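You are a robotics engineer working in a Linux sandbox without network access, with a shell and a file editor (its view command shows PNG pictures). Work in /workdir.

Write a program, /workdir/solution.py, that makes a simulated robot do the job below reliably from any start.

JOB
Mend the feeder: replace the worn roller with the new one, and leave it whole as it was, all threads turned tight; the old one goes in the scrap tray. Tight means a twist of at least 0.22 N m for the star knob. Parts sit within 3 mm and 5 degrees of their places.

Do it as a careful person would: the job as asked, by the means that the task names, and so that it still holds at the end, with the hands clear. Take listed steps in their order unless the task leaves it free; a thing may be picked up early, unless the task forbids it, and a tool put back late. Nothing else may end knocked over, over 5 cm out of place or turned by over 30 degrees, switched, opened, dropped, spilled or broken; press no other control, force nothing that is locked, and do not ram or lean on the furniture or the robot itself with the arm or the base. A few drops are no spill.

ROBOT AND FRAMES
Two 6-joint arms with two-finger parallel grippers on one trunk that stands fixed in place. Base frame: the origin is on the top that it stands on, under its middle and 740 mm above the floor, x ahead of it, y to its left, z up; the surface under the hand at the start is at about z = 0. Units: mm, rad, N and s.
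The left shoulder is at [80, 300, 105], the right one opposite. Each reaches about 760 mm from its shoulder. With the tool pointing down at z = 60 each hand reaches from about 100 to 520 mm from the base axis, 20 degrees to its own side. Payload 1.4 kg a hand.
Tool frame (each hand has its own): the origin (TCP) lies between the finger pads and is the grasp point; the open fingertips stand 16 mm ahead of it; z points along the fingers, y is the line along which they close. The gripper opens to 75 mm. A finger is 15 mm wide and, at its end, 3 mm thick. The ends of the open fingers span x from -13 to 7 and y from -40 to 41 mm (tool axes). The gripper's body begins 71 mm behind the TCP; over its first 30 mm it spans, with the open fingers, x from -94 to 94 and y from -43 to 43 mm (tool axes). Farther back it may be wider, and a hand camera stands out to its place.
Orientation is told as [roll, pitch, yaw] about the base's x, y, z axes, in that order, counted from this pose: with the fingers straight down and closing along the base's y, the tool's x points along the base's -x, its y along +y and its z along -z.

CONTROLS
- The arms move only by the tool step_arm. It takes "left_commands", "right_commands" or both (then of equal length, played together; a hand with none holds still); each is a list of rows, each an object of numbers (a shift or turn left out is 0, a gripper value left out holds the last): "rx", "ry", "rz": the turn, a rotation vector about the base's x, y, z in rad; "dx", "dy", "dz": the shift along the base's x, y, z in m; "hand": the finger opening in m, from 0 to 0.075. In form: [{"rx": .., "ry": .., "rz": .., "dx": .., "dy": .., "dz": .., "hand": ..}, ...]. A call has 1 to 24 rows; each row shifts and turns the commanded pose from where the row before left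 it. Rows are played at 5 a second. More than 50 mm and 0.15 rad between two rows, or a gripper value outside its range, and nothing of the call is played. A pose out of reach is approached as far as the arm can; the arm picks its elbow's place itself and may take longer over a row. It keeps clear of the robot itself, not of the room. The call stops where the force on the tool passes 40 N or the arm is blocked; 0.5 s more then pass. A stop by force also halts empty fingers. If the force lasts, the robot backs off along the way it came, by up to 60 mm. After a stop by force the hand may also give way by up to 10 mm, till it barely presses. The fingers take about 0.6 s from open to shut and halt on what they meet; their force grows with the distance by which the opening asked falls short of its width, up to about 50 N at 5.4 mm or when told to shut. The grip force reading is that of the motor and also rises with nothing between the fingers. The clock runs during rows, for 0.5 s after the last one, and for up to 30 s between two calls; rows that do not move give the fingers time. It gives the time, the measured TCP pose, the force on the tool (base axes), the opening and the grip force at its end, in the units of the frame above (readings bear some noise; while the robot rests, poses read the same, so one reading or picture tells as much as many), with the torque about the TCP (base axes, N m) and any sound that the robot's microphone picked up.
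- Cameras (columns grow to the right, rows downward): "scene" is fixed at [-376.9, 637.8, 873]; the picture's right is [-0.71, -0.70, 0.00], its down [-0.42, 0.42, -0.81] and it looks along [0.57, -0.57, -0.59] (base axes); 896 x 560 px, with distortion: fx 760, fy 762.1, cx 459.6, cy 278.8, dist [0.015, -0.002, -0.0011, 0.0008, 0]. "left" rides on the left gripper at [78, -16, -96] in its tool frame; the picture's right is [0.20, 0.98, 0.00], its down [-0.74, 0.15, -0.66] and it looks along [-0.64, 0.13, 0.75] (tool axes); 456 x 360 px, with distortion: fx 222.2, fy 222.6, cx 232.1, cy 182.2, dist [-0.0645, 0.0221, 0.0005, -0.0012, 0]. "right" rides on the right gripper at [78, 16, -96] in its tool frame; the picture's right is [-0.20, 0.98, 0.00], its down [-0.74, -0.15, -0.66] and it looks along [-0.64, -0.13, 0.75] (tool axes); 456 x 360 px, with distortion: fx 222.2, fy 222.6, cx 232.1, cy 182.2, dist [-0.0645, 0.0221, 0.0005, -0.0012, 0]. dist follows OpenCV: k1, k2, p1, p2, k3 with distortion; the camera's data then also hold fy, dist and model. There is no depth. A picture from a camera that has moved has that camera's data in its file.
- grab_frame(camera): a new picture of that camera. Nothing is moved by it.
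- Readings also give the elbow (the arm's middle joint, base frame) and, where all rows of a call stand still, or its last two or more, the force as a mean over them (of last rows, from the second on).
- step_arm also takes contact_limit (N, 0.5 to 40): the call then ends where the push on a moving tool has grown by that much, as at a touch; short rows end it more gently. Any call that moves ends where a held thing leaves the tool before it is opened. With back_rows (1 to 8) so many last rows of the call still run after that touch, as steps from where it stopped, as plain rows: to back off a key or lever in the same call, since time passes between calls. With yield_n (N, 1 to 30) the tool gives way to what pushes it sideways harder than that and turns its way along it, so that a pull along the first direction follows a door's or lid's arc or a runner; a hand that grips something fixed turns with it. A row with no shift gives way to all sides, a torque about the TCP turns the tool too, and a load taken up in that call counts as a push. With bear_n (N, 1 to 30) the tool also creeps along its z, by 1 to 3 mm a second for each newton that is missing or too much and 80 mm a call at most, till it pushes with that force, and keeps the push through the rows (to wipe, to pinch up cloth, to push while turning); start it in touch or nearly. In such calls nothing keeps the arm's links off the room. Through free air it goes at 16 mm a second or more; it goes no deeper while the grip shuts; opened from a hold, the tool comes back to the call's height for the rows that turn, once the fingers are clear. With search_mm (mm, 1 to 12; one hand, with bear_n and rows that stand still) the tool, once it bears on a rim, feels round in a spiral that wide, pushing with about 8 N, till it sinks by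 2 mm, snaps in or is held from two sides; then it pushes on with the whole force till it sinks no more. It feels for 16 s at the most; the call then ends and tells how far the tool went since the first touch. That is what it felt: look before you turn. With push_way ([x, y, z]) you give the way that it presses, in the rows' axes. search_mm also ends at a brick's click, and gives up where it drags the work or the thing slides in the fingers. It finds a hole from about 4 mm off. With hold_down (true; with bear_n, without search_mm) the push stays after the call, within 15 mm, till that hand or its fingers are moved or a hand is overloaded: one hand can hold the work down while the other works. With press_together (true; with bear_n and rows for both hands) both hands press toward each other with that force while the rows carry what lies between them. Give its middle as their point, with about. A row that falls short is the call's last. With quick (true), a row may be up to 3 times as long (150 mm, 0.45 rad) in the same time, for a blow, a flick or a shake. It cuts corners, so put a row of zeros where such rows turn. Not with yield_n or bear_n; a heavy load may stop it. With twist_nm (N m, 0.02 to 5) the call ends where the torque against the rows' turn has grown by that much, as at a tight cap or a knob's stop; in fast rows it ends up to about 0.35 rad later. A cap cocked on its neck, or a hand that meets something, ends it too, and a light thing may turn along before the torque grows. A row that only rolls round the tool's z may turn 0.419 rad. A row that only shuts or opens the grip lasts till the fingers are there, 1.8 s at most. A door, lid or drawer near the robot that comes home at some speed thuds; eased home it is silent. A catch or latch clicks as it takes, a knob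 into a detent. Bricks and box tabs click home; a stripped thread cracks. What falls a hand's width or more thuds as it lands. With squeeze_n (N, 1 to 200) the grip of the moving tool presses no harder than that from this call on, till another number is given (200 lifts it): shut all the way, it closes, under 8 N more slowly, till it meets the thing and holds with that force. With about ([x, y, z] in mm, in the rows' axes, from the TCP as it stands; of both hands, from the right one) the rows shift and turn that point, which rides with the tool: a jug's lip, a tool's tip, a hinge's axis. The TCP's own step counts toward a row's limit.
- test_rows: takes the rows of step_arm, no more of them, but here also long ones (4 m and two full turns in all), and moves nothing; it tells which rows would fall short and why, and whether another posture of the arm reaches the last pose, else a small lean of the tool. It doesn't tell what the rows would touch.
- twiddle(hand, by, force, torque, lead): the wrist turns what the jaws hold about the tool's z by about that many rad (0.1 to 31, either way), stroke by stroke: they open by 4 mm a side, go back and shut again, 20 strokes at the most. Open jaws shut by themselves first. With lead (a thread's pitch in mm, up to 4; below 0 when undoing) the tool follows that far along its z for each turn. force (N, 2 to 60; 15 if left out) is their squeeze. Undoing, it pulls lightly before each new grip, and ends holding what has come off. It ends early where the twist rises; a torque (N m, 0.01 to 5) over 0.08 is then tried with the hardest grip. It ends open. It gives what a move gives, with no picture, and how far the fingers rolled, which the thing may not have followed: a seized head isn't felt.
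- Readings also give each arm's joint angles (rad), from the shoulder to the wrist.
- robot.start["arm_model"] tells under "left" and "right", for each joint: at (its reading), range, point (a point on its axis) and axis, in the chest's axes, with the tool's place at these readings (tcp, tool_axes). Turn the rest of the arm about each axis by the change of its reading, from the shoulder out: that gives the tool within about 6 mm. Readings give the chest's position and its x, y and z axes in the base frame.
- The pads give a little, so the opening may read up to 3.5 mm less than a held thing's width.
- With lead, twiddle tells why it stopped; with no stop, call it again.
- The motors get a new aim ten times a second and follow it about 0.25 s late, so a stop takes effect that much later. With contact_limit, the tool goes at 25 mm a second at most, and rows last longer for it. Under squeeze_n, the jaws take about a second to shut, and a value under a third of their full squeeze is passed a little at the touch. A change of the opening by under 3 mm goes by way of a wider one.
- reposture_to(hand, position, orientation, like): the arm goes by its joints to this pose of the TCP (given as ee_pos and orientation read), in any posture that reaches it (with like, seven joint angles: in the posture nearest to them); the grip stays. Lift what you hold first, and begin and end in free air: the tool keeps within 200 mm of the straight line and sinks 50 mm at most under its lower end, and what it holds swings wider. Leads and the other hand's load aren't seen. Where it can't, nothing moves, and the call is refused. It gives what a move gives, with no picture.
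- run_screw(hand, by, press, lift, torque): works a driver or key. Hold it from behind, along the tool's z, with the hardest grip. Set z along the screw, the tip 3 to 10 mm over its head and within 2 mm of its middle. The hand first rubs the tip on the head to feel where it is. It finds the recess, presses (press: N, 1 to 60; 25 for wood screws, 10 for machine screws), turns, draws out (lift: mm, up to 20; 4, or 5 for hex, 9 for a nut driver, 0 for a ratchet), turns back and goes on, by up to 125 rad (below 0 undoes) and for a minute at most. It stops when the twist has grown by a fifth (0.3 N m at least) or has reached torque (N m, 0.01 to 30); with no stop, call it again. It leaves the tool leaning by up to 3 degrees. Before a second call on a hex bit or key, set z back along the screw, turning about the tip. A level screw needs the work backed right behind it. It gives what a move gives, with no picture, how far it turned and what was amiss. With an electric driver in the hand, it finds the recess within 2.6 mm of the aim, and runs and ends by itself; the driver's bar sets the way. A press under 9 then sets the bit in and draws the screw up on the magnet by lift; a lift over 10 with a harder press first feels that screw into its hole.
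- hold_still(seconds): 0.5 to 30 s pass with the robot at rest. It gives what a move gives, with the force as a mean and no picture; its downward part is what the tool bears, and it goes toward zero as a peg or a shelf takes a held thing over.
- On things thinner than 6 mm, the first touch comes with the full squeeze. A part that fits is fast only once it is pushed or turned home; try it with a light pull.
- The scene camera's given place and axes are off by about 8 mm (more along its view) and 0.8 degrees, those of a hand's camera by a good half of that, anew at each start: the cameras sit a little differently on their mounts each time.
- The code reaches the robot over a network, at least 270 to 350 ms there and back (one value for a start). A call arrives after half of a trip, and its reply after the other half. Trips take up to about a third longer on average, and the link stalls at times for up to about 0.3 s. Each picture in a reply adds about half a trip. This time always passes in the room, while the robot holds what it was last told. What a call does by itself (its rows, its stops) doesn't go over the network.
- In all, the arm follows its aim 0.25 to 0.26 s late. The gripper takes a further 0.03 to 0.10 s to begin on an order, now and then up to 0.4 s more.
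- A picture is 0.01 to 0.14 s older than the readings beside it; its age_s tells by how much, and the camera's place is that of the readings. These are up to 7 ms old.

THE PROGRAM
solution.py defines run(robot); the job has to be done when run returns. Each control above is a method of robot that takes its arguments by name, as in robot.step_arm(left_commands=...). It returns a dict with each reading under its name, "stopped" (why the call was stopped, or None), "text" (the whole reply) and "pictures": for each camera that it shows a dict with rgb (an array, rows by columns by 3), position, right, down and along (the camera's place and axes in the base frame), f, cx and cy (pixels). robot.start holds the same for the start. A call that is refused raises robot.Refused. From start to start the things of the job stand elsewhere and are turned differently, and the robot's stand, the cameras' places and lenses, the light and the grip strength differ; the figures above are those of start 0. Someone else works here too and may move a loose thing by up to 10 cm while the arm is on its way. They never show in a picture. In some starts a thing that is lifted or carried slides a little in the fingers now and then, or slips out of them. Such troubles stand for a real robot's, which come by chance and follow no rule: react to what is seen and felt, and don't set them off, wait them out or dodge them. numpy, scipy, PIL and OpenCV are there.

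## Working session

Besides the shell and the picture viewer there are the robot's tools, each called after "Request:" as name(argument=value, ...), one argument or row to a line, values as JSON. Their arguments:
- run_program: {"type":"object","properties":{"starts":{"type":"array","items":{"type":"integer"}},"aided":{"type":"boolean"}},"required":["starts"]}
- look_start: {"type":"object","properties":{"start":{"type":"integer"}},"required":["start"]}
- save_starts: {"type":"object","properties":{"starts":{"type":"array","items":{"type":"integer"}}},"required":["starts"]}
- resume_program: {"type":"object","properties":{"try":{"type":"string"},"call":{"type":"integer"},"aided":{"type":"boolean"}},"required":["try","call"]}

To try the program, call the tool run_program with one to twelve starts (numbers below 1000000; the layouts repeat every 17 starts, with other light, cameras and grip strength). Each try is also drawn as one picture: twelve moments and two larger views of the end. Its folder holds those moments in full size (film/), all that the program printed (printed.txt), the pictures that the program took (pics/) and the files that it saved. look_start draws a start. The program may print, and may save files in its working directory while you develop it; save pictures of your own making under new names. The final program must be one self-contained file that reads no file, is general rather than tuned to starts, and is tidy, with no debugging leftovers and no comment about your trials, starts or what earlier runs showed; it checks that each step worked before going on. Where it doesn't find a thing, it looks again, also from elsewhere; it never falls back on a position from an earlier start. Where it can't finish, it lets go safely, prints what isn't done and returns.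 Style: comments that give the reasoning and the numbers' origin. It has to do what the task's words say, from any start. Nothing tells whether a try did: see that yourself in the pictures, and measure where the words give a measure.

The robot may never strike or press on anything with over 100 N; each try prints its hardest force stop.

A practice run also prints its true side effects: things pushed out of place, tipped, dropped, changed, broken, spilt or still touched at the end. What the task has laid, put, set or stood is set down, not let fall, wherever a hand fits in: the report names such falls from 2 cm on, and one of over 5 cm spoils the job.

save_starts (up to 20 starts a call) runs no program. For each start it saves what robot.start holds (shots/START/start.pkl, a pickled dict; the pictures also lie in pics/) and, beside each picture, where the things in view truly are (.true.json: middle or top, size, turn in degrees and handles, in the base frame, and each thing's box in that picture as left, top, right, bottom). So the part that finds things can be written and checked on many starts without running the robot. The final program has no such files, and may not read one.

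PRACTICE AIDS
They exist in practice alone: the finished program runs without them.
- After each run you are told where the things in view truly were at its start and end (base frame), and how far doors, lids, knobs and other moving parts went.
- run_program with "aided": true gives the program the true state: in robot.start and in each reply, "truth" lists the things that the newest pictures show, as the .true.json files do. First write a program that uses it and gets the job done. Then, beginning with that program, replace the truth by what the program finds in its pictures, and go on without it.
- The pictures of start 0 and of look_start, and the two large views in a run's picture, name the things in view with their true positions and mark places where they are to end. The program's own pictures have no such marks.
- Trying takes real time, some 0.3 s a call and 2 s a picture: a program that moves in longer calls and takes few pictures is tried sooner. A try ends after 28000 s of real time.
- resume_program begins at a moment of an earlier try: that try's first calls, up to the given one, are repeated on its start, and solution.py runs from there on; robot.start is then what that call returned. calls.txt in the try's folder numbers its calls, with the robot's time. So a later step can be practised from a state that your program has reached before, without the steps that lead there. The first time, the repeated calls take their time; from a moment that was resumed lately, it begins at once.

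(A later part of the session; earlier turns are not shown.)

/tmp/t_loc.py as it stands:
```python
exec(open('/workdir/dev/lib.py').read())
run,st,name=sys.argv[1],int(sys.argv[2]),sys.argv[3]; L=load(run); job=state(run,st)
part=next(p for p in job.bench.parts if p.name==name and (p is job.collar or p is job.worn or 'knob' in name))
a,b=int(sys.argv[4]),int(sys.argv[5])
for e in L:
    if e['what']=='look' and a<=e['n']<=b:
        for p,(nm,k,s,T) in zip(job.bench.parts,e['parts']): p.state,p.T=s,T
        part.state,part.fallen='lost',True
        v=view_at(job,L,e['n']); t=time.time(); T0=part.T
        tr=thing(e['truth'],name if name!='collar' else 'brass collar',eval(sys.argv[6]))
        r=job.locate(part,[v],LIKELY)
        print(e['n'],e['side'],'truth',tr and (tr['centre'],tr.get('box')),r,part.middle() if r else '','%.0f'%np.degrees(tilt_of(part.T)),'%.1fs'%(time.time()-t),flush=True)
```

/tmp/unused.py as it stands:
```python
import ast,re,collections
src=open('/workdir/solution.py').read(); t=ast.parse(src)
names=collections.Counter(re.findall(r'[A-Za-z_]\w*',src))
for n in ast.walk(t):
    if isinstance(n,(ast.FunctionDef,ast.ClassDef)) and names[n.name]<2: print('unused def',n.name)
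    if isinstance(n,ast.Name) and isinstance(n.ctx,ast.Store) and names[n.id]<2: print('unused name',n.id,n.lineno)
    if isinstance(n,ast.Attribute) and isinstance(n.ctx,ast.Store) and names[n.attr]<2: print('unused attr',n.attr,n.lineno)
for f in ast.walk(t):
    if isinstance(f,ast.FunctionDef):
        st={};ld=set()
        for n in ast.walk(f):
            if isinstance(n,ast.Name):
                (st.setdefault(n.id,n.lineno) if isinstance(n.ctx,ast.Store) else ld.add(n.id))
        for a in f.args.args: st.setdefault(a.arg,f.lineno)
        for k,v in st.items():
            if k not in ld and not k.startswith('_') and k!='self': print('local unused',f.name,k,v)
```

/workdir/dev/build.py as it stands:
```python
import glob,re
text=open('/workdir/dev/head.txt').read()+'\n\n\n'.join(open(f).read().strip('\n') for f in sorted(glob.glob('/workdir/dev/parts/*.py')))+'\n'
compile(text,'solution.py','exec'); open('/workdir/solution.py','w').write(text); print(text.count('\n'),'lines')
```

```bash
cd /workdir; tail -25 runs/048_start132/printed.txt; sed -n 200,300p dev/mock.py | tail -40
```

```text
136 #47 done: take off the left knob
249 #81 done: take off the right knob
276 #98 done: take off the bar
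303 #114 done: take off the collar
337 #133 done: put the worn roller in the scrap tray
355 #144 INJECTED drop of new roller at [220.9, 48.6, 102.4]
358 #146 the new roller slipped out of the fingers
401 #171 done: put on the new roller
422 #183 the collar slipped out of the fingers
466 #210 done: put on the collar
484 #221 INJECTED drop of bar at [266.9, 319.0, 34.0]
487 #223 the bar slipped out of the fingers
576 #262 done: put on the bar
595 #273 INJECTED drop of right knob at [338.4, 59.7, 151.3]
598 #275 the right knob slipped out of the fingers
626 #284 no hand can get hold of the right knob
626 #284 no hand can get hold of the right knob
626 #284 no hand can get hold of the right knob
626 #284 no hand can get hold of the right knob
626 #284 no hand can get hold of the right knob
626 #284 giving up, as no hand can get hold of the right knob; not done: put on the right knob, put on the left knob
626 #284 END real 982 cpu 77
        if s.move_left and s.t>60:
            for o in s.objs:
                if o.on is None and all(b.held is not o for b in s.arms.values()) and 90<np.linalg.norm((a.true-o.T)[:2,3])<130 and s.rng.random()<.02 and not(o.name in('tray','worn') and s.objs[1].on is None and s.objs[1] is not a.held):
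                    for k in range(99):
                        d=np.r_[s.rng.uniform(-70,70,2),0]; P=apply(o.T,o.kind.skin)+d; l=apply(inv(s.F),P)
                        if not((l[:,0]>-70)&(abs(l[:,1])<165)).any() and l[:,0].max()<40 and all(np.linalg.norm((P[:,None]-apply(p.T,p.kind.skin)[::7])[...,:2],axis=2).min()>25 for p in s.objs if p is not o and p.on is None) and np.linalg.norm(P[:,None,:2]-[[60,300],[60,-300],[0,0]],axis=2).min()>55 and P[:,0].min()>-60 and not(a.held is not None and a.held.kind is BAR): o.T=shifted(o.T,d); s.move_left-=1; print('   MOCK moved',o.name,d); return
    def step_arm(s,left_commands=None,right_commands=None,quick=False,contact_limit=None,twist_nm=None,squeeze_n=None):
        t0=time.time(); s.calls+=1; s.t+=.85; a=s.arms['left' if left_commands else 'right']; rows=left_commands or right_commands; k=3 if quick else 1; stop=None; text=''
        assert 1<=len(rows)<=24
        f0=np.linalg.norm(a.force); m0=a.mz
        for r in rows:
            d=np.array([r.get(x,0) for x in('dx','dy','dz')])*1000; w=np.array([r.get(x,0) for x in('rx','ry','rz')])
            assert np.linalg.norm(d)<=50*k and np.linalg.norm(w)<=.15*k and 0<=r.get('hand',0)<=.075
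            s.t+=max(.2,np.linalg.norm(d)/25 if contact_limit else 0)+(.4 if len(rows)==1 and 'hand' in r else 0)
            if 'hand' in r: a.wc=r['hand']*1000; s.fingers(a)
            a.cmd=pose(rot(w)@a.cmd[:3,:3],a.cmd[:3,3]+d)
            if not s.settle(a): text='out of reach'+s.why; s.say('OUT','of','reach'+s.why,a.cmd[:3,3])
            s.collide(a)
            if s.trouble(a): stop='thing left'
            f=np.linalg.norm(a.force)
            if f>40 or contact_limit and f-f0>contact_limit: stop='force'; print('   MOCK force stop',a.force,a.true[:3,3])
            if twist_nm and a.mz-m0>twist_nm: stop='twist'; a.cmd=pose(rot((a.mz/0.022/57.3)*UP)@a.read[:3,:3],a.read[:3,3]); s.settle(a); break
            if stop or text: a.cmd=a.read; s.settle(a); break
        s.mock_time+=time.time()-t0
        return s.reading(stop,text)
    def verdict(s):
        o={p.name:p for p in s.objs}; bad=[]
        for n,seat in (('new',ROLLER_SEATS[1]),('collar1',COLLAR_SEATS[1]),('bar',BAR_SEATS[0]),('knob0',KNOB_SEATS[0]),('knob1',KNOB_SEATS[1])):
            if np.linalg.norm((o[n].T-s.F@seat)[:3,3])>2: bad.append(n)
        if o['bar'].T[:3,0]@(s.F@BAR_SEATS[0])[:3,0]<0: bad.append('bar turned')
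        if np.abs(apply(inv(o['tray'].T),o['worn'].T[:3,3])[:2]).max()>45: bad.append('worn')
        tq=[round(float(-(o[k].turns or 0)*360*.022),2) for k in('knob0','knob1')]
        return ('FAIL',bad) if bad or min(tq)<.22 else 'OK',tq
if __name__=='__main__':
    A=sys.argv; m=Mock(int(A[1]),int(A[2]),A[3] if len(A)>3 else '',float(A[4]) if len(A)>4 else None); t=time.time()
    if os.environ.get('V'): exec(open('/workdir/dev/spy.py').read())
    _p=print
    def print(*a):
        if not(a and a[0]=='done:') or os.environ.get('V'): _p('%.0f'%m.t,*a,flush=True)
    run(m); _p('RESULT',A[1:],m.verdict(),'tests',getattr(m,'tests',0),'sim %.0f calls %d pics %d cpu %.0f (mock %.0f)'%(m.t,m.calls,m.pics,time.time()-t-m.mock_time,m.mock_time))
```

```bash
cd /workdir; (for a in "3 1 n" "21 2 msd" "8 5 ddd"; do timeout 200 python3 dev/mock.py $a 2>&1 | tail -4; done > /tmp/m1.txt &) ; for a in "12 3 msd" "5 4 ddd" "25 1 n"; do timeout 200 python3 dev/mock.py $a 2>&1 | tail -4; done > /tmp/m2.txt; sleep 10; cat /tmp/m1.txt /tmp/m2.txt
```

```text
RESULT ['3', '1', 'n'] ('OK', [0.43, 0.43]) tests 8 sim 621 calls 258 pics 62 cpu 24 (mock 12)
389 the bar was not where it had been
424 the right knob was not where it had been
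441    MOCK slide knob0 [0.84 0.   3.13 0.   0.03 0.  ]
RESULT ['21', '2', 'msd'] ('OK', [0.43, 0.43]) tests 4 sim 650 calls 278 pics 73 cpu 36 (mock 16)
210 the right knob slipped out of the fingers
305    MOCK drop knob0 [332.61 -86.14  26.  ] 180.0
305 the right knob slipped out of the fingers
RESULT ['8', '5', 'ddd'] ('OK', [0.43, 0.43]) tests 1 sim 818 calls 361 pics 100 cpu 46 (mock 17)
372 the new roller was not where it had been
439    MOCK drop bar [155.98 196.57   0.  ] 0.0
439 the bar slipped out of the fingers
RESULT ['12', '3', 'msd'] ('OK', [0.32, 0.32]) tests 10 sim 716 calls 312 pics 83 cpu 46 (mock 14)
231 the right knob slipped out of the fingers
348    MOCK drop knob0 [252.55  34.77  17.5 ] 90.0
348 the right knob slipped out of the fingers
RESULT ['5', '4', 'ddd'] ('OK', [0.43, 0.43]) tests 16 sim 864 calls 402 pics 104 cpu 50 (mock 20)
LAYOUT [320 250] [204. 525.] [293. -30.] [619. 207.] -91
RESULT ['25', '1', 'n'] ('OK', [0.32, 0.43]) tests 3 sim 602 calls 253 pics 62 cpu 28 (mock 14)
```

```bash
cd /workdir; cat dev/parts/85_knob.py; timeout 100 python3 /tmp/t_loc.py 048_start128 159 collar 178 190 "(318,327)" 2>&1 | tail -8
```

```text
# ---------------------------------------------------------------- the star knobs

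LOBE = np.pi / 3
# Openings (mm): clear of the lobes (38 across); 20 N on the flats between them (32.5 across); full force.
CLEAR, LIGHT, FIRM = 48, 30, 0
FAST, SLOW = np.radians(18), np.radians(7.5)      # a row's turn
TIGHT = 0.36      # N m over the wrist's own friction: the 0.22 that is asked for, and room for the reading's errors


class Winder:
    """Turns a knob on its stud with one hand, stroke by stroke. Yaws count from the arm's heading and
    stay within +-half; over 0 undoes. The hand follows the thread's pitch."""

    def __init__(self, arm, knob, lean, half):
        self.arm, self.knob, self.lean, self.half = arm, knob, lean, half
        self.heading, self.hold = arm.heading(knob.seat[:3, 3]), hold_on(KNOB, 0, lean)

    def knob_at(self, yaw, z):
        return upright(np.r_[self.knob.seat[:2, 3], z], self.heading + yaw)

    def height(self):
        return self.knob.T[2, 3]

    def yaw(self):
        return wrap(yaw_of(self.arm.true()) - self.heading)

    def feasible(self):
        """The pads put up with 2 degrees of lean in a stroke; a knob that is put on does not."""
        return (self.arm.reaches(self.knob_at(0.45, STUD_TOP + 4) @ self.hold, 0.07) and
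                all(self.arm.reaches(self.knob_at(yaw, THREAD_TOP) @ self.hold, spare=0.035)
                    for yaw in np.linspace(-self.half, self.half, 5)))

    def sweep(self, start, end, pace, width, pitch=0.0):
        count = int(np.ceil(abs(end - start) / pace - 0.05))
        poses = [self.knob_at(yaw, self.height() + pitch * (yaw - start) / (2 * np.pi))
                 for yaw in np.linspace(start, end, max(count, 1) + 1)[1:]]
        return [(self.arm.as_read(T @ self.hold), width) for T in poses]

    def turned(self, start):
        """Books the turn that the knob has made with the fingers."""
        end = self.yaw()
        self.knob.T = self.knob_at(end, self.height() + PITCH * (end - start) / (2 * np.pi))

    def stroke(self, way, width, pace, **stop):
        """Opens, swings back to the farthest pair of flats, shuts and turns. False if it was stopped."""
        now, flats = self.yaw(), wrap(yaw_of(self.knob.T) - self.heading)
        start = flats - way * LOBE * np.floor((way * flats + self.half) / LOBE + 0.15)
        back = self.sweep(now, start, np.radians(22.5), CLEAR)
        # The arm trails its rows by 0.25 s: two rows at rest let it arrive, two more let the fingers shut.
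        regrip = self.sweep(now, now, pace, CLEAR) + back + back[-1:] * 2 + [(back[-1][0], width)] * 2
        turn = self.sweep(start, way * self.half, pace, width, PITCH)
        if len(regrip + turn) > 24:
            self.arm.drive(regrip, quick=True)
            regrip = []
        done = self.arm.drive(regrip + turn, quick=True, **stop)
        if self.arm.width() < 26:
            raise Trouble(f"the fingers missed the {self.knob.name}")
        self.turned(start)
        return done

    def pulls_off(self):
        """A pull of 16 mm, about 13 N: on the thread the hand rises by 1 or 2 mm, else nearly all the way."""
        before = self.arm.true()
        self.arm.press(shifted(before, 16 * UP), 8)
        if self.arm.true()[2, 3] - before[2, 3] > 5:
            return True
        self.arm.press(before, 16)
        return False

    def twist(self):
        return self.arm.get("ft_torque")[2]

    def wring(self, goal):
        """Goes on in steps of 5 degrees (about 0.1 N m each) till the twist reads the goal."""
        start = yaw = self.yaw()
        while self.twist() < goal and yaw > max(-self.half - 0.3, start - 0.9):
            yaw -= np.radians(5)
            self.arm.drive(self.sweep(yaw, yaw, SLOW, FIRM) * 3)
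        self.turned(start)
        return self.twist() >= goal


class Fitter(Handler):
    """Takes the knobs off and puts them on."""

    def winder(self, knob):
        """The nearest arm that can turn the knob, with the longest stroke and the least lean."""
        for arm in sorted(self.arms, key=lambda arm: arm.distance(knob.seat[:3, 3])):
            for half, lean in product(np.radians([90, 60, 30]), (0, 0.09, 0.17, 0.26, 0.35)):
                winder = Winder(arm, knob, lean, half)
                if winder.feasible():
                    if arm.calibrated:
                        return winder
                    self.calibrate(arm)      # its reach is known only then
                    return self.winder(knob)
        raise Trouble(f"no hand can turn the {knob.name}")

    def sight_knob(self, winder):
        """Finds how the lobes stand, and how high the knob is on its stud."""
        arm, knob = winder.arm, winder.knob
        view, others, best = self.look(arm), self.bench.things(knob) + arm.items(), (0.3, knob.T)
        for turn in (0, LOBE / 3, -LOBE / 3):
            trial = Item(knob.name, knob.solids, knob.T @ upright((0, 0, 0), turn))
            fit = refine(view, trial, others, (5, 4, 3, 2), shift=0.5, rise=1.0, turn=0.3)
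            best = max(best, (fit.share, trial.T), key=lambda found: found[0])
        knob.T = winder.knob_at(yaw_of(best[1]) - winder.heading, knob.T[2, 3])
        return best[1][2, 3]

    def straddle(self, winder, way):
        """Brings the open fingers down beside the knob, at the start of a stroke."""
        goal = winder.knob_at(-way * (winder.half - 0.3), winder.height()) @ winder.hold
        self.travel(winder.arm, goal, CLEAR + 6)
        self.look(winder.arm)
        self.lower(winder.arm, goal)
        self.sight_knob(winder)
        self.steer(winder.arm, goal, 1.2)

    def wind(self, winder, way, width, pace, **stop):
        done = winder.stroke(way, width, pace, **stop)
        if winder.arm.width() > 33.8:      # the pads lie on the lobes, so the knob's turn is not the hand's
            self.sight_knob(winder)
        return done

    def unscrew(self, knob):
        """Ends with the knob in the hand. From 0.6 turns before the thread's end each stroke ends in a pull."""
        winder = self.winder(knob)
        arm, per_stroke = winder.arm, PITCH * winder.half / np.pi
        self.straddle(winder, 1)
        self.wind(winder, 1, FIRM, 1.6 * SLOW)
        while winder.height() < THREAD_TOP + 4 * PITCH:
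            near_end = winder.height() + per_stroke > THREAD_TOP - 1.0 * PITCH
            self.wind(winder, 1, FIRM if near_end else LIGHT, FAST)
            in_hand, width = inv(arm.true()) @ knob.T, arm.width()
            if near_end and winder.pulls_off():
                arm.hold(knob, pose(in_hand[:3, :3], inv(winder.hold)[:3, 3]), width)
                self.look(arm)
                return
        raise Trouble(f"the {knob.name} does not come off")

    def start_thread(self, winder):
        """Sets the held knob on the stud and turns it in under a light push, till a pull cannot lift it."""
        arm, knob = winder.arm, winder.knob
        _, T = self.carry(arm, [self.stud(winder)])
        for attempt in range(3):
            self.line_up(arm, T)
            pushed = shifted(T, (THREAD_TOP - 5 - T[2, 3]) * UP)
            arm.press(pushed @ inv(arm.in_hand), 3)
            if attempt:
                self.feel_around(arm, pushed)
            start = winder.yaw()
            arm.drive([(arm.as_read(pushed @ upright((0, 0, 0), -turn) @ inv(arm.in_hand)), None)
                       for turn in np.arange(SLOW, start + winder.half + 0.01, SLOW)], twist_nm=0.25)
            self.check_grip(arm)
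            if not winder.pulls_off():
                arm.held, knob.state = None, "seated"
                knob.T = winder.knob_at(yaw_of(knob.T) - winder.heading,
                                        THREAD_TOP - 0.4 + PITCH * (winder.yaw() - start) / (2 * np.pi))
                return
            self.travel(arm, T @ inv(arm.in_hand))
        raise Trouble(f"the {knob.name} does not take the thread")

    @staticmethod
    def stud(winder):
        return Target(winder.knob.seat[:3, 3], winder.heading + 0.45 + LOBE * np.arange(6), guided=STUD_TOP + 4)

    def screw_on(self, knob):
        winder = self.winder(knob)
        arm, per_stroke, friction = winder.arm, PITCH * winder.half / np.pi, [0.07]
        if knob.state == "seated":
            self.straddle(winder, -1)
        else:
            self.fetch(knob, lambda arm: [self.stud(winder)], [arm], [winder.lean])
            self.start_thread(winder)
        while winder.height() > KNOB_SEAT - 3 * PITCH:
            # A fast stroke would overrun the stop on torque, so the last 0.3 turns and more are slow.
            if winder.height() - per_stroke > KNOB_SEAT + 0.3 * PITCH:
                free = self.wind(winder, -1, LIGHT, FAST, twist_nm=0.3)
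            else:
                free = self.wind(winder, -1, FIRM, SLOW, twist_nm=0.2)
            if free and winder.twist() < np.median(friction) + 0.2:
                friction.append(winder.twist())
            elif winder.wring(np.median(friction) + TIGHT):
                arm.press(arm.true())
                arm.grip(CLEAR + 6)
                knob.T = shifted(knob.T, max(KNOB_SEAT - winder.height(), 0) * UP)
                if max(winder.height(), self.sight_knob(winder)) < KNOB_SEAT + 2:
                    return
                self.unscrew(knob)
                raise Trouble(f"the {knob.name} jammed before it met the bar")
        raise Trouble(f"the {knob.name} does not get tight")
178 left truth ([318.0, 327.0, 73.0], None) True [317.82 326.44  73.06] 0 2.0s
180 left truth ([318.0, 327.0, 73.0], None) True [317.84 326.75  73.24] 0 1.4s
182 left truth ([318.0, 327.0, 73.0], None) True [317.8  326.43  73.  ] 0 1.2s
185 left truth ([318.0, 327.0, 73.0], None) True [319.51 299.82  73.  ] 0 0.7s
187 left truth ([318.0, 327.0, 73.0], None) True [317.63 326.65  73.08] 0 0.7s
189 left truth ([318.0, 327.0, 73.0], None) True [317.77 326.41  73.12] 0 0.6s
```

```bash
cd /workdir; rm -rf dev/parts_049; cp -r dev/parts dev/parts_049; python3 dev/build.py; python3 /tmp/unused.py; python3 -m py_compile solution.py && python3 -c "import solution" && echo ok; cp solution.py dev/solution_049.py; wc solution.py; grep -n -i -E "open\(|pickle|truth|/workdir|trial|start [0-9]|earlier run|debug" solution.py; awk 'length>120' solution.py
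```

```text
2507 lines
ok
  2507  16907 131221 solution.py
905:    # -- from readings to the truth and back
1026:            trial = self.chain.solve(self.leaned(T, middle, pivot), q)
1027:            low, high, q = (low, middle, trial) if self.room(trial) >= room else (middle, high, q)
2263:            trial = Item(knob.name, knob.solids, knob.T @ upright((0, 0, 0), turn))
2264:            fit = refine(view, trial, others, (5, 4, 3, 2), shift=0.5, rise=1.0, turn=0.3)
2265:            best = max(best, (fit.share, trial.T), key=lambda found: found[0])
```

Request:
run_program(
  starts=[224,225,226,227,228,229,230,231,232,233,234,235],
)

```text
start 224: the program ran to its end; ended at 882 s after 366 calls; force stops 0; side effects: none; picture: runs/049_start224/film.png
truly, at the start (base frame, mm): rubber roller middle [270.0, 360.0, 43.0], turned -90.0 degrees; brass collar middle [270.0, 360.0, 73.0], turned -90.0 degrees; new roller middle [126.0, 509.0, 21.0], turned -179.0 degrees; brass collar middle [270.0, 300.0, 73.0], turned -90.0 degrees; rubber roller middle [270.0, 240.0, 43.0], turned -90.0 degrees; brass collar middle [270.0, 240.0, 73.0], turned -90.0 degrees; bridge bar middle [270.0, 300.0, 90.0], turned -90.0 degrees; star knob middle [270.0, 415.0, 110.0], turned -90.0 degrees; star knob middle [270.0, 185.0, 110.0], turned -90.0 degrees; worn roller middle [270.0, 300.0, 43.0], turned -90.0 degrees; leaflet middle [456.0, 237.0, 133.0], turned -95.0 degrees; edge band roll middle [600.0, -200.0, 11.0], turned -65.0 degrees; scrap tray middle [193.0, 38.0, 18.0], turned -117.0 degrees
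truly, at the end (base frame, mm): rubber roller middle [270.0, 360.0, 43.0], turned -90.0 degrees; brass collar middle [270.0, 360.0, 73.0], turned -90.0 degrees; new roller middle [270.0, 300.0, 43.0], turned 15.0 degrees; brass collar middle [270.0, 300.0, 73.0], turned -151.0 degrees; rubber roller middle [270.0, 240.0, 43.0], turned -90.0 degrees; brass collar middle [270.0, 240.0, 73.0], turned -90.0 degrees; bridge bar middle [269.0, 299.0, 90.0], turned -90.0 degrees; star knob middle [270.0, 415.0, 110.0], turned 83.0 degrees; star knob middle [270.0, 185.0, 110.0], turned -92.0 degrees; worn roller middle [188.0, 37.0, 25.0], turned 135.0 degrees; leaflet middle [465.0, 235.0, 133.0], turned -97.0 degrees
done: take off the left knob
done: take off the right knob
the bar slipped out of the fingers
done: take off the bar
done: take off the collar
done: put the worn roller in the scrap tray
done: put on the new roller
done: put on the collar
done: put on the bar
done: put on the right knob
the left knob was not where it had been
done: put on the left knob

start 225: the program ran to its end; ended at 681 s after 264 calls; force stops 0; side effects: none; picture: runs/049_start225/film.png
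truly, at the start (base frame, mm): rubber roller middle [320.0, 310.0, 43.0], turned -90.0 degrees; brass collar middle [320.0, 310.0, 73.0], turned -90.0 degrees; new roller middle [202.0, 508.0, 21.0], turned -88.0 degrees; brass collar middle [320.0, 250.0, 73.0], turned -90.0 degrees; rubber roller middle [320.0, 190.0, 43.0], turned -90.0 degrees; brass collar middle [320.0, 190.0, 73.0], turned -90.0 degrees; bridge bar middle [320.0, 250.0, 90.0], turned -90.0 degrees; star knob middle [320.0, 365.0, 110.0], turned -90.0 degrees; star knob middle [320.0, 135.0, 110.0], turned -90.0 degrees; worn roller middle [320.0, 250.0, 43.0], turned -90.0 degrees; scrap tray top [166.0, 39.0, 4.0], turned -91.0 degrees; leaflet middle [539.0, 230.0, 133.0], turned -104.0 degrees; edge band roll middle [650.0, -250.0, 11.0], turned -65.0 degrees; scrap tray middle [166.0, 39.0, 18.0], turned -91.0 degrees
truly, at the end (base frame, mm): rubber roller middle [320.0, 310.0, 43.0], turned -90.0 degrees; brass collar middle [320.0, 310.0, 73.0], turned -90.0 degrees; new roller middle [320.0, 250.0, 43.0], turned 125.0 degrees; brass collar middle [320.0, 250.0, 73.0], turned -93.0 degrees; rubber roller middle [320.0, 190.0, 43.0], turned -90.0 degrees; brass collar middle [320.0, 190.0, 73.0], turned -90.0 degrees; bridge bar middle [320.0, 250.0, 90.0], turned -90.0 degrees; star knob middle [320.0, 365.0, 110.0], turned -53.0 degrees; star knob middle [320.0, 135.0, 110.0], turned -34.0 degrees; worn roller middle [165.0, 42.0, 25.0], turned -90.0 degrees; scrap tray top [166.0, 39.0, 4.0], turned -91.0 degrees; leaflet middle [539.0, 230.0, 133.0], turned -104.0 degrees
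done: take off the left knob
done: take off the right knob
done: take off the bar
done: take off the collar
done: put the worn roller in the scrap tray
done: put on the new roller
done: put on the collar
done: put on the bar
done: put on the right knob
done: put on the left knob

start 226: the program ran to its end; ended at 766 s after 316 calls; force stops 0; side effects: none; picture: runs/049_start226/film.png
truly, at the start (base frame, mm): rubber roller middle [370.0, 110.0, 43.0], turned -90.0 degrees; brass collar middle [370.0, 110.0, 73.0], turned -90.0 degrees; new roller middle [357.0, 286.0, 21.0], turned -131.0 degrees; brass collar middle [370.0, 50.0, 73.0], turned -90.0 degrees; rubber roller middle [370.0, -10.0, 43.0], turned -90.0 degrees; brass collar middle [370.0, -10.0, 73.0], turned -90.0 degrees; bridge bar middle [370.0, 50.0, 90.0], turned -90.0 degrees; star knob middle [370.0, 165.0, 110.0], turned -90.0 degrees; star knob middle [370.0, -65.0, 110.0], turned -90.0 degrees; worn roller middle [370.0, 50.0, 43.0], turned -90.0 degrees; scrap tray top [206.0, -167.0, 4.0], turned -107.0 degrees; scrap tray middle [206.0, -167.0, 18.0], turned -107.0 degrees; leaflet middle [604.0, 96.0, 133.0], turned -82.0 degrees; edge band roll middle [700.0, -450.0, 11.0], turned -65.0 degrees
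truly, at the end (base frame, mm): rubber roller middle [370.0, 110.0, 43.0], turned -90.0 degrees; brass collar middle [370.0, 110.0, 73.0], turned -90.0 degrees; new roller middle [370.0, 50.0, 43.0], turned -58.0 degrees; brass collar middle [370.0, 50.0, 73.0], turned -109.0 degrees; rubber roller middle [370.0, -10.0, 43.0], turned -90.0 degrees; brass collar middle [370.0, -10.0, 73.0], turned -90.0 degrees; bridge bar middle [369.0, 51.0, 90.0], turned -90.0 degrees; star knob middle [370.0, 165.0, 110.0], turned -25.0 degrees; star knob middle [370.0, -65.0, 110.0], turned -145.0 degrees; worn roller middle [207.0, -168.0, 25.0], turned -136.0 degrees; scrap tray top [206.0, -167.0, 4.0], turned -107.0 degrees; scrap tray middle [206.0, -167.0, 18.0], turned -107.0 degrees
done: take off the left knob
done: take off the right knob
done: take off the bar
done: take off the collar
done: put the worn roller in the scrap tray
done: put on the new roller
done: put on the collar
done: put on the bar
done: put on the right knob
done: put on the left knob

start 227: the program ran to its end; ended at 714 s after 287 calls; force stops 0; side effects: none; picture: runs/049_start227/film.png
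truly, at the start (base frame, mm): rubber roller middle [370.0, 310.0, 43.0], turned -90.0 degrees; brass collar middle [370.0, 310.0, 73.0], turned -90.0 degrees; new roller middle [350.0, 496.0, 21.0], turned 10.0 degrees; brass collar middle [370.0, 250.0, 73.0], turned -90.0 degrees; rubber roller middle [370.0, 190.0, 43.0], turned -90.0 degrees; brass collar middle [370.0, 190.0, 73.0], turned -90.0 degrees; bridge bar middle [370.0, 250.0, 90.0], turned -90.0 degrees; star knob middle [370.0, 365.0, 110.0], turned -90.0 degrees; star knob middle [370.0, 135.0, 110.0], turned -90.0 degrees; worn roller middle [370.0, 250.0, 43.0], turned -90.0 degrees; scrap tray top [300.0, -91.0, 4.0], turned -72.0 degrees; leaflet middle [571.0, 175.0, 133.0], turned -85.0 degrees; scrap tray middle [300.0, -91.0, 18.0], turned -72.0 degrees; edge band roll middle [700.0, -250.0, 11.0], turned -65.0 degrees
truly, at the end (base frame, mm): rubber roller middle [370.0, 310.0, 43.0], turned -90.0 degrees; brass collar middle [370.0, 310.0, 73.0], turned -90.0 degrees; new roller middle [370.0, 250.0, 43.0], turned -106.0 degrees; brass collar middle [370.0, 250.0, 73.0], turned -105.0 degrees; rubber roller middle [370.0, 190.0, 43.0], turned -90.0 degrees; bridge bar middle [369.0, 251.0, 90.0], turned -90.0 degrees; star knob middle [370.0, 365.0, 110.0], turned -51.0 degrees; star knob middle [370.0, 135.0, 110.0], turned -29.0 degrees; worn roller middle [299.0, -90.0, 25.0], turned -75.0 degrees; scrap tray top [300.0, -91.0, 4.0], turned -72.0 degrees; scrap tray middle [300.0, -91.0, 18.0], turned -72.0 degrees
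done: take off the left knob
done: take off the right knob
done: take off the bar
done: take off the collar
done: put the worn roller in the scrap tray
done: put on the new roller
done: put on the collar
done: put on the bar
the right knob was not where it had been
done: put on the right knob
done: put on the left knob

start 228: the program ran to its end; ended at 722 s after 305 calls; force stops 0; side effects: none; picture: runs/049_start228/film.png
truly, at the start (base frame, mm): rubber roller middle [370.0, 110.0, 43.0], turned -90.0 degrees; brass collar middle [370.0, 110.0, 73.0], turned -90.0 degrees; new roller middle [242.0, 107.0, 21.0], turned 20.0 degrees; brass collar middle [370.0, 50.0, 73.0], turned -90.0 degrees; rubber roller middle [370.0, -10.0, 43.0], turned -90.0 degrees; brass collar middle [370.0, -10.0, 73.0], turned -90.0 degrees; bridge bar middle [370.0, 50.0, 90.0], turned -90.0 degrees; star knob middle [370.0, 165.0, 110.0], turned -90.0 degrees; star knob middle [370.0, -65.0, 110.0], turned -90.0 degrees; worn roller middle [370.0, 50.0, 43.0], turned -90.0 degrees; scrap tray top [255.0, -141.0, 4.0], turned -117.0 degrees; scrap tray middle [255.0, -141.0, 18.0], turned -117.0 degrees; leaflet middle [558.0, 46.0, 133.0], turned -93.0 degrees; edge band roll middle [700.0, -450.0, 11.0], turned -65.0 degrees
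truly, at the end (base frame, mm): rubber roller middle [370.0, 110.0, 43.0], turned -90.0 degrees; brass collar middle [370.0, 110.0, 73.0], turned -90.0 degrees; new roller middle [370.0, 50.0, 43.0], turned 1.0 degrees; brass collar middle [370.0, 50.0, 73.0], turned -76.0 degrees; rubber roller middle [370.0, -10.0, 43.0], turned -90.0 degrees; brass collar middle [370.0, -10.0, 73.0], turned -90.0 degrees; bridge bar middle [369.0, 51.0, 90.0], turned -90.0 degrees; star knob middle [370.0, 165.0, 110.0], turned -24.0 degrees; star knob middle [370.0, -65.0, 110.0], turned -22.0 degrees; worn roller middle [254.0, -138.0, 25.0], turned -74.0 degrees; scrap tray top [255.0, -141.0, 4.0], turned -117.0 degrees; scrap tray middle [255.0, -141.0, 18.0], turned -117.0 degrees
done: take off the left knob
done: take off the right knob
done: take off the bar
done: take off the collar
done: put the worn roller in the scrap tray
done: put on the new roller
done: put on the collar
done: put on the bar
done: put on the right knob
done: put on the left knob

start 229: the program ran to its end; ended at 666 s after 264 calls; force stops 0; side effects: none; picture: runs/049_start229/film.png
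truly, at the start (base frame, mm): rubber roller middle [320.0, 360.0, 43.0], turned -90.0 degrees; brass collar middle [320.0, 360.0, 73.0], turned -90.0 degrees; new roller middle [211.0, 426.0, 21.0], turned 131.0 degrees; brass collar middle [320.0, 300.0, 73.0], turned -90.0 degrees; rubber roller middle [320.0, 240.0, 43.0], turned -90.0 degrees; brass collar middle [320.0, 240.0, 73.0], turned -90.0 degrees; bridge bar middle [320.0, 300.0, 90.0], turned -90.0 degrees; star knob middle [320.0, 415.0, 110.0], turned -90.0 degrees; star knob middle [320.0, 185.0, 110.0], turned -90.0 degrees; worn roller middle [320.0, 300.0, 43.0], turned -90.0 degrees; leaflet middle [516.0, 328.0, 133.0], turned -73.0 degrees; edge band roll middle [650.0, -200.0, 11.0], turned -65.0 degrees; scrap tray middle [223.0, 20.0, 18.0], turned -50.0 degrees
truly, at the end (base frame, mm): rubber roller middle [320.0, 360.0, 43.0], turned -90.0 degrees; brass collar middle [320.0, 360.0, 73.0], turned -90.0 degrees; new roller middle [320.0, 300.0, 43.0], turned -6.0 degrees; brass collar middle [320.0, 300.0, 73.0], turned -133.0 degrees; rubber roller middle [320.0, 240.0, 43.0], turned -90.0 degrees; brass collar middle [320.0, 240.0, 73.0], turned -90.0 degrees; bridge bar middle [320.0, 299.0, 90.0], turned -90.0 degrees; star knob middle [320.0, 415.0, 110.0], turned -37.0 degrees; star knob middle [320.0, 185.0, 110.0], turned -25.0 degrees; worn roller middle [219.0, 23.0, 25.0], turned -75.0 degrees; leaflet middle [516.0, 328.0, 133.0], turned -73.0 degrees
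done: take off the left knob
done: take off the right knob
done: take off the bar
done: take off the collar
done: put the worn roller in the scrap tray
done: put on the new roller
done: put on the collar
done: put on the bar
done: put on the right knob
done: put on the left knob

start 230: the program ran to its end; ended at 672 s after 258 calls; force stops 0; side effects: none; picture: runs/049_start230/film.png
truly, at the start (base frame, mm): rubber roller middle [320.0, 360.0, 43.0], turned -90.0 degrees; brass collar middle [320.0, 360.0, 73.0], turned -90.0 degrees; brass collar middle [320.0, 300.0, 73.0], turned -90.0 degrees; rubber roller middle [320.0, 240.0, 43.0], turned -90.0 degrees; brass collar middle [320.0, 240.0, 73.0], turned -90.0 degrees; bridge bar middle [320.0, 300.0, 90.0], turned -90.0 degrees; star knob middle [320.0, 415.0, 110.0], turned -90.0 degrees; star knob middle [320.0, 185.0, 110.0], turned -90.0 degrees; worn roller middle [320.0, 300.0, 43.0], turned -90.0 degrees; scrap tray top [155.0, 48.0, 4.0], turned -67.0 degrees; leaflet middle [620.0, 294.0, 133.0], turned -93.0 degrees; edge band roll middle [650.0, -200.0, 11.0], turned -65.0 degrees; scrap tray middle [155.0, 48.0, 18.0], turned -67.0 degrees
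truly, at the end (base frame, mm): rubber roller middle [320.0, 360.0, 43.0], turned -90.0 degrees; brass collar middle [320.0, 360.0, 73.0], turned -90.0 degrees; new roller middle [320.0, 300.0, 43.0], turned 157.0 degrees; brass collar middle [320.0, 300.0, 73.0], turned -92.0 degrees; rubber roller middle [320.0, 240.0, 43.0], turned -90.0 degrees; brass collar middle [320.0, 240.0, 73.0], turned -90.0 degrees; bridge bar middle [320.0, 299.0, 90.0], turned -90.0 degrees; star knob middle [320.0, 415.0, 110.0], turned -38.0 degrees; star knob middle [320.0, 185.0, 110.0], turned -24.0 degrees; worn roller middle [153.0, 53.0, 25.0], turned 121.0 degrees; scrap tray top [155.0, 48.0, 4.0], turned -67.0 degrees
done: take off the left knob
done: take off the right knob
done: take off the bar
done: take off the collar
done: put the worn roller in the scrap tray
done: put on the new roller
done: put on the collar
done: put on the bar
done: put on the right knob
done: put on the left knob

start 231: the program ran to its end; ended at 745 s after 304 calls; force stops 0; side effects: none; picture: runs/049_start231/film.png
truly, at the start (base frame, mm): rubber roller middle [370.0, 110.0, 43.0], turned -90.0 degrees; new roller middle [354.0, 341.0, 21.0], turned 130.0 degrees; rubber roller middle [370.0, -10.0, 43.0], turned -90.0 degrees; bridge bar middle [370.0, 50.0, 90.0], turned -90.0 degrees; star knob middle [370.0, 165.0, 110.0], turned -90.0 degrees; star knob middle [370.0, -65.0, 110.0], turned -90.0 degrees; worn roller middle [370.0, 50.0, 43.0], turned -90.0 degrees; scrap tray top [209.0, -226.0, 4.0], turned -54.0 degrees; scrap tray middle [209.0, -226.0, 18.0], turned -54.0 degrees; leaflet middle [623.0, 18.0, 133.0], turned -86.0 degrees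; edge band roll middle [700.0, -450.0, 11.0], turned -65.0 degrees
truly, at the end (base frame, mm): rubber roller middle [370.0, 110.0, 43.0], turned -90.0 degrees; brass collar middle [370.0, 110.0, 73.0], turned -90.0 degrees; new roller middle [370.0, 50.0, 43.0], turned -168.0 degrees; brass collar middle [370.0, 50.0, 73.0], turned -92.0 degrees; rubber roller middle [370.0, -10.0, 43.0], turned -90.0 degrees; brass collar middle [370.0, -10.0, 73.0], turned -90.0 degrees; bridge bar middle [370.0, 51.0, 90.0], turned -90.0 degrees; star knob middle [370.0, 165.0, 110.0], turned -27.0 degrees; star knob middle [370.0, -65.0, 110.0], turned -23.0 degrees; worn roller middle [208.0, -224.0, 25.0], turned -106.0 degrees; scrap tray top [210.0, -228.0, 4.0], turned -54.0 degrees; scrap tray middle [210.0, -228.0, 18.0], turned -54.0 degrees
done: take off the left knob
done: take off the right knob
done: take off the bar
done: take off the collar
done: put the worn roller in the scrap tray
done: put on the new roller
done: put on the collar
done: put on the bar
done: put on the right knob
done: put on the left knob

start 232: the program ran to its end; ended at 681 s after 260 calls; force stops 0; side effects: none; picture: runs/049_start232/film.png
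truly, at the start (base frame, mm): rubber roller middle [320.0, 260.0, 43.0], turned -90.0 degrees; brass collar middle [320.0, 260.0, 73.0], turned -90.0 degrees; new roller middle [255.0, 461.0, 21.0], turned -178.0 degrees; brass collar middle [320.0, 200.0, 73.0], turned -90.0 degrees; rubber roller middle [320.0, 140.0, 43.0], turned -90.0 degrees; brass collar middle [320.0, 140.0, 73.0], turned -90.0 degrees; bridge bar middle [320.0, 200.0, 90.0], turned -90.0 degrees; star knob middle [320.0, 315.0, 110.0], turned -91.0 degrees; star knob middle [320.0, 85.0, 110.0], turned -90.0 degrees; worn roller middle [320.0, 200.0, 43.0], turned -90.0 degrees; scrap tray top [275.0, -47.0, 4.0], turned -104.0 degrees; edge band roll middle [650.0, -300.0, 11.0], turned -65.0 degrees; scrap tray middle [275.0, -47.0, 18.0], turned -104.0 degrees; leaflet middle [597.0, 171.0, 133.0], turned -109.0 degrees
truly, at the end (base frame, mm): rubber roller middle [320.0, 260.0, 43.0], turned -90.0 degrees; brass collar middle [320.0, 260.0, 73.0], turned -90.0 degrees; new roller middle [320.0, 200.0, 43.0], turned 47.0 degrees; brass collar middle [320.0, 200.0, 73.0], turned -92.0 degrees; rubber roller middle [320.0, 140.0, 43.0], turned -90.0 degrees; brass collar middle [320.0, 140.0, 73.0], turned -90.0 degrees; bridge bar middle [320.0, 199.0, 90.0], turned -90.0 degrees; star knob middle [320.0, 315.0, 110.0], turned -178.0 degrees; star knob middle [320.0, 85.0, 110.0], turned -45.0 degrees; worn roller middle [273.0, -45.0, 25.0], turned -75.0 degrees; scrap tray top [275.0, -47.0, 4.0], turned -104.0 degrees
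done: take off the left knob
done: take off the right knob
done: take off the bar
done: take off the collar
done: put the worn roller in the scrap tray
done: put on the new roller
done: put on the collar
done: put on the bar
done: put on the right knob
done: put on the left knob

start 233: the program ran to its end; ended at 682 s after 262 calls; force stops 0; side effects: none; picture: runs/049_start233/film.png
truly, at the start (base frame, mm): rubber roller middle [320.0, 310.0, 43.0], turned -90.0 degrees; new roller middle [201.0, 410.0, 21.0], turned 174.0 degrees; rubber roller middle [320.0, 190.0, 43.0], turned -90.0 degrees; bridge bar middle [320.0, 250.0, 90.0], turned -90.0 degrees; star knob middle [320.0, 365.0, 110.0], turned -90.0 degrees; star knob middle [320.0, 135.0, 110.0], turned -90.0 degrees; worn roller middle [320.0, 250.0, 43.0], turned -90.0 degrees; leaflet middle [618.0, 187.0, 133.0], turned -103.0 degrees; edge band roll middle [650.0, -250.0, 11.0], turned -65.0 degrees; scrap tray middle [319.0, -23.0, 18.0], turned -110.0 degrees
truly, at the end (base frame, mm): rubber roller middle [320.0, 310.0, 43.0], turned -90.0 degrees; brass collar middle [320.0, 310.0, 73.0], turned -90.0 degrees; new roller middle [320.0, 250.0, 43.0], turned 33.0 degrees; brass collar middle [320.0, 250.0, 73.0], turned -91.0 degrees; rubber roller middle [320.0, 190.0, 43.0], turned -90.0 degrees; bridge bar middle [320.0, 250.0, 90.0], turned -90.0 degrees; star knob middle [320.0, 365.0, 110.0], turned -52.0 degrees; star knob middle [320.0, 135.0, 110.0], turned -35.0 degrees; worn roller middle [317.0, -21.0, 25.0], turned -60.0 degrees; scrap tray top [319.0, -23.0, 4.0], turned -110.0 degrees
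done: take off the left knob
done: take off the right knob
done: take off the bar
done: take off the collar
done: put the worn roller in the scrap tray
done: put on the new roller
done: put on the collar
done: put on the bar
done: put on the right knob
done: put on the left knob

start 234: the program ran to its end; ended at 672 s after 274 calls; force stops 0; side effects: none; picture: runs/049_start234/film.png
truly, at the start (base frame, mm): rubber roller middle [370.0, 210.0, 43.0], turned -90.0 degrees; brass collar middle [370.0, 210.0, 73.0], turned -90.0 degrees; new roller middle [215.0, 49.0, 21.0], turned 145.0 degrees; brass collar middle [370.0, 150.0, 73.0], turned -90.0 degrees; rubber roller middle [370.0, 90.0, 43.0], turned -90.0 degrees; brass collar middle [370.0, 90.0, 73.0], turned -90.0 degrees; bridge bar middle [370.0, 150.0, 90.0], turned -90.0 degrees; star knob middle [370.0, 265.0, 110.0], turned -90.0 degrees; star knob middle [370.0, 35.0, 110.0], turned -90.0 degrees; worn roller middle [370.0, 150.0, 43.0], turned -90.0 degrees; scrap tray top [223.0, -136.0, 4.0], turned -71.0 degrees; leaflet middle [594.0, 168.0, 133.0], turned -86.0 degrees; scrap tray middle [223.0, -136.0, 18.0], turned -71.0 degrees; edge band roll middle [700.0, -350.0, 11.0], turned -65.0 degrees
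truly, at the end (base frame, mm): rubber roller middle [370.0, 210.0, 43.0], turned -90.0 degrees; brass collar middle [370.0, 210.0, 73.0], turned -90.0 degrees; new roller middle [370.0, 150.0, 43.0], turned 111.0 degrees; brass collar middle [370.0, 150.0, 73.0], turned -74.0 degrees; rubber roller middle [370.0, 90.0, 43.0], turned -90.0 degrees; brass collar middle [370.0, 90.0, 73.0], turned -90.0 degrees; bridge bar middle [369.0, 151.0, 90.0], turned -90.0 degrees; star knob middle [370.0, 265.0, 110.0], turned -9.0 degrees; star knob middle [370.0, 35.0, 110.0], turned -42.0 degrees; worn roller middle [219.0, -135.0, 25.0], turned -14.0 degrees; scrap tray top [223.0, -136.0, 4.0], turned -71.0 degrees; scrap tray middle [223.0, -136.0, 18.0], turned -71.0 degrees
done: take off the left knob
done: take off the right knob
done: take off the bar
done: take off the collar
done: put the worn roller in the scrap tray
done: put on the new roller
done: put on the collar
done: put on the bar
done: put on the right knob
done: put on the left knob

start 235: the program ran to its end; ended at 758 s after 307 calls; force stops 0; side effects: none; picture: runs/049_start235/film.png
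truly, at the start (base frame, mm): rubber roller middle [370.0, 110.0, 43.0], turned -90.0 degrees; brass collar middle [370.0, 110.0, 73.0], turned -90.0 degrees; new roller middle [273.0, 200.0, 21.0], turned -72.0 degrees; brass collar middle [370.0, 50.0, 73.0], turned -90.0 degrees; rubber roller middle [370.0, -10.0, 43.0], turned -90.0 degrees; brass collar middle [370.0, -10.0, 73.0], turned -90.0 degrees; bridge bar middle [370.0, 50.0, 90.0], turned -90.0 degrees; star knob middle [370.0, 165.0, 110.0], turned -90.0 degrees; star knob middle [370.0, -65.0, 110.0], turned -90.0 degrees; worn roller middle [370.0, 50.0, 43.0], turned -90.0 degrees; scrap tray top [416.0, -234.0, 4.0], turned -66.0 degrees; scrap tray middle [416.0, -234.0, 18.0], turned -66.0 degrees; leaflet middle [667.0, 106.0, 133.0], turned -88.0 degrees; edge band roll middle [700.0, -450.0, 11.0], turned -65.0 degrees
truly, at the end (base frame, mm): rubber roller middle [370.0, 110.0, 43.0], turned -90.0 degrees; brass collar middle [370.0, 110.0, 73.0], turned -90.0 degrees; new roller middle [370.0, 50.0, 43.0], turned 79.0 degrees; brass collar middle [370.0, 50.0, 73.0], turned -61.0 degrees; rubber roller middle [370.0, -10.0, 43.0], turned -90.0 degrees; brass collar middle [370.0, -10.0, 73.0], turned -90.0 degrees; bridge bar middle [369.0, 51.0, 90.0], turned -90.0 degrees; star knob middle [370.0, 165.0, 110.0], turned -27.0 degrees; star knob middle [370.0, -65.0, 110.0], turned -26.0 degrees; worn roller middle [414.0, -235.0, 25.0], turned -137.0 degrees; scrap tray top [416.0, -234.0, 4.0], turned -66.0 degrees; scrap tray middle [416.0, -234.0, 18.0], turned -66.0 degrees
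done: take off the left knob
done: take off the right knob
done: take off the bar
done: take off the collar
done: put the worn roller in the scrap tray
done: put on the new roller
done: put on the collar
done: put on the bar
done: put on the right knob
done: put on the left knob
```

```bash
cd /workdir; ls runs/049_start224 runs/049_start224/film; head -c 1500 runs/049_start224/calls.txt; echo; sed -n 85,175p runs/049_start224/calls.txt | cut -c1-220; ls runs/049_start224/pics | wc -l
```

```text
runs/049_start224:
calls.txt
film
film.png
pics
printed.txt
solution.py

runs/049_start224/film:
00_0s.png
01_30s.png
02_69s.png
03_93s.png
04_134s.png
05_203s.png
06_288s.png
07_412s.png
08_570s.png
09_668s.png
10_784s.png
11_882s.png
1 1.5 s step_arm
2 4.6 s step_arm
3 6.1 s step_arm
4 10.2 s step_arm
5 10.5 s grab_frame
6 13.4 s step_arm
7 13.8 s grab_frame
8 15.2 s step_arm
9 15.5 s grab_frame
10 19.0 s step_arm
11 19.3 s grab_frame
12 23.2 s step_arm
13 23.6 s grab_frame
14 28.8 s step_arm
15 29.1 s grab_frame
16 30.2 s grab_frame
17 35.6 s step_arm
18 36.0 s grab_frame
19 38.4 s step_arm
20 38.7 s grab_frame
21 40.3 s step_arm
22 41.4 s step_arm
23 46.3 s step_arm
24 52.0 s step_arm
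25 57.8 s step_arm
26 63.6 s step_arm
27 69.4 s step_arm
28 75.3 s step_arm
29 81.1 s step_arm
30 86.8 s step_arm
31 92.6 s step_arm
32 98.3 s step_arm
33 104.0 s step_arm
34 105.5 s step_arm
35 106.5 s step_arm
36 112.4 s step_arm
37 113.9 s step_arm
38 114.9 s step_arm
39 120.9 s step_arm
40 122.3 s step_arm
41 122.7 s grab_frame
42 127.5 s step_arm
43 127.8 s grab_frame
44 131.4 s step_arm
45 132.9 s step_arm
46 134.2 s step_arm
47 135.4 s step_arm
48 137.3 s step_arm
49 137.7 s grab_frame
50 144.2 s step_arm
51 144.5 s grab_frame
52 147.2 s step_arm
53 147.5 s grab_frame
54 148.9 s step_arm
55 150.0 s step_arm
56 154.9 s step_arm
57 160.9 s step_arm
58 166.6 s step_arm
59 172.8 s step_arm
60 179.0 s step_arm
61 184.7 s step_arm
62 190.5 s step_arm
63 196.4 s step_arm
64 202.5 s step_arm
65 202.9 s grab_frame
66 208.5 s step_arm
67 214.2 s step_arm
68 220.0 s step_arm
69 221.3 s step_arm
70 222.3 s step_arm
71 228.1 s step_arm
72 229.3 s step_arm
73 229.7 s grab_frame
74 230.5 s test_rows
75 236.1 s step_arm
76 236.5 s 
85 254.8 s grab_frame
86 257.1 s step_arm
87 257.4 s grab_frame
88 258.8 s step_arm
89 260.2 s step_arm
90 262.4 s step_arm
91 262.8 s grab_frame
92 267.3 s step_arm
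93 268.4 s step_arm
94 269.9 s step_arm
95 272.4 s step_arm
96 272.7 s grab_frame
97 276.3 s step_arm
98 276.6 s grab_frame
99 280.1 s step_arm
100 280.5 s grab_frame
101 288.5 s step_arm
102 288.8 s grab_frame
103 292.9 s step_arm
104 293.3 s grab_frame
105 297.3 s step_arm
106 297.6 s grab_frame
107 302.1 s step_arm
108 302.4 s grab_frame
109 311.7 s step_arm
110 312.1 s grab_frame
111 316.5 s step_arm
112 316.8 s grab_frame
113 318.4 s step_arm
114 320.1 s step_arm
115 322.1 s step_arm
116 322.5 s grab_frame
117 327.4 s step_arm
118 327.8 s grab_frame
119 331.4 s step_arm
120 332.9 s step_arm
121 334.1 s step_arm
122 336.2 s step_arm
123 338.1 s step_arm
124 338.5 s grab_frame
125 341.0 s step_arm
126 341.4 s grab_frame
127 345.3 s step_arm
128 345.6 s grab_frame
129 347.4 s step_arm
130 348.7 s step_arm
131 350.8 s step_arm
132 351.1 s grab_frame
133 353.4 s step_arm
134 353.7 s grab_frame
135 357.4 s step_arm
136 358.9 s step_arm
137 360.2 s step_arm
138 362.3 s step_arm
139 364.2 s step_arm
140 364.5 s grab_frame
141 366.0 s test_rows
142 370.0 s step_arm
143 370.4 s grab_frame
144 373.3 s step_arm
145 373.6 s grab_frame
146 375.2 s step_arm
147 377.7 s step_arm
148 378.0 s grab_frame
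149 383.9 s step_arm
150 384.2 s grab_frame
151 387.6 s step_arm
152 389.1 s step_arm
153 390.1 s step_arm
154 391.4 s step_arm
155 393.3 s step_arm
156 393.6 s grab_frame
157 394.6 s test_rows
158 400.7 s step_arm
159 402.8 s step_arm
160 403.1 s grab_frame
161 405.8 s step_arm
162 406.1 s grab_frame
163 408.2 s step_arm
164 412.3 s step_arm
165 412.7 s grab_frame
166 413.3 s test_rows
167 418.6 s step_arm
168 418.9 s grab_frame
169 423.7 s step_arm
170 425.2 s step_arm
171 426.5 s step_arm
172 427.7 s step_arm
173 429.5 s step_arm
174 429.8 s grab_frame
175 430.8 s test_rows
192
```

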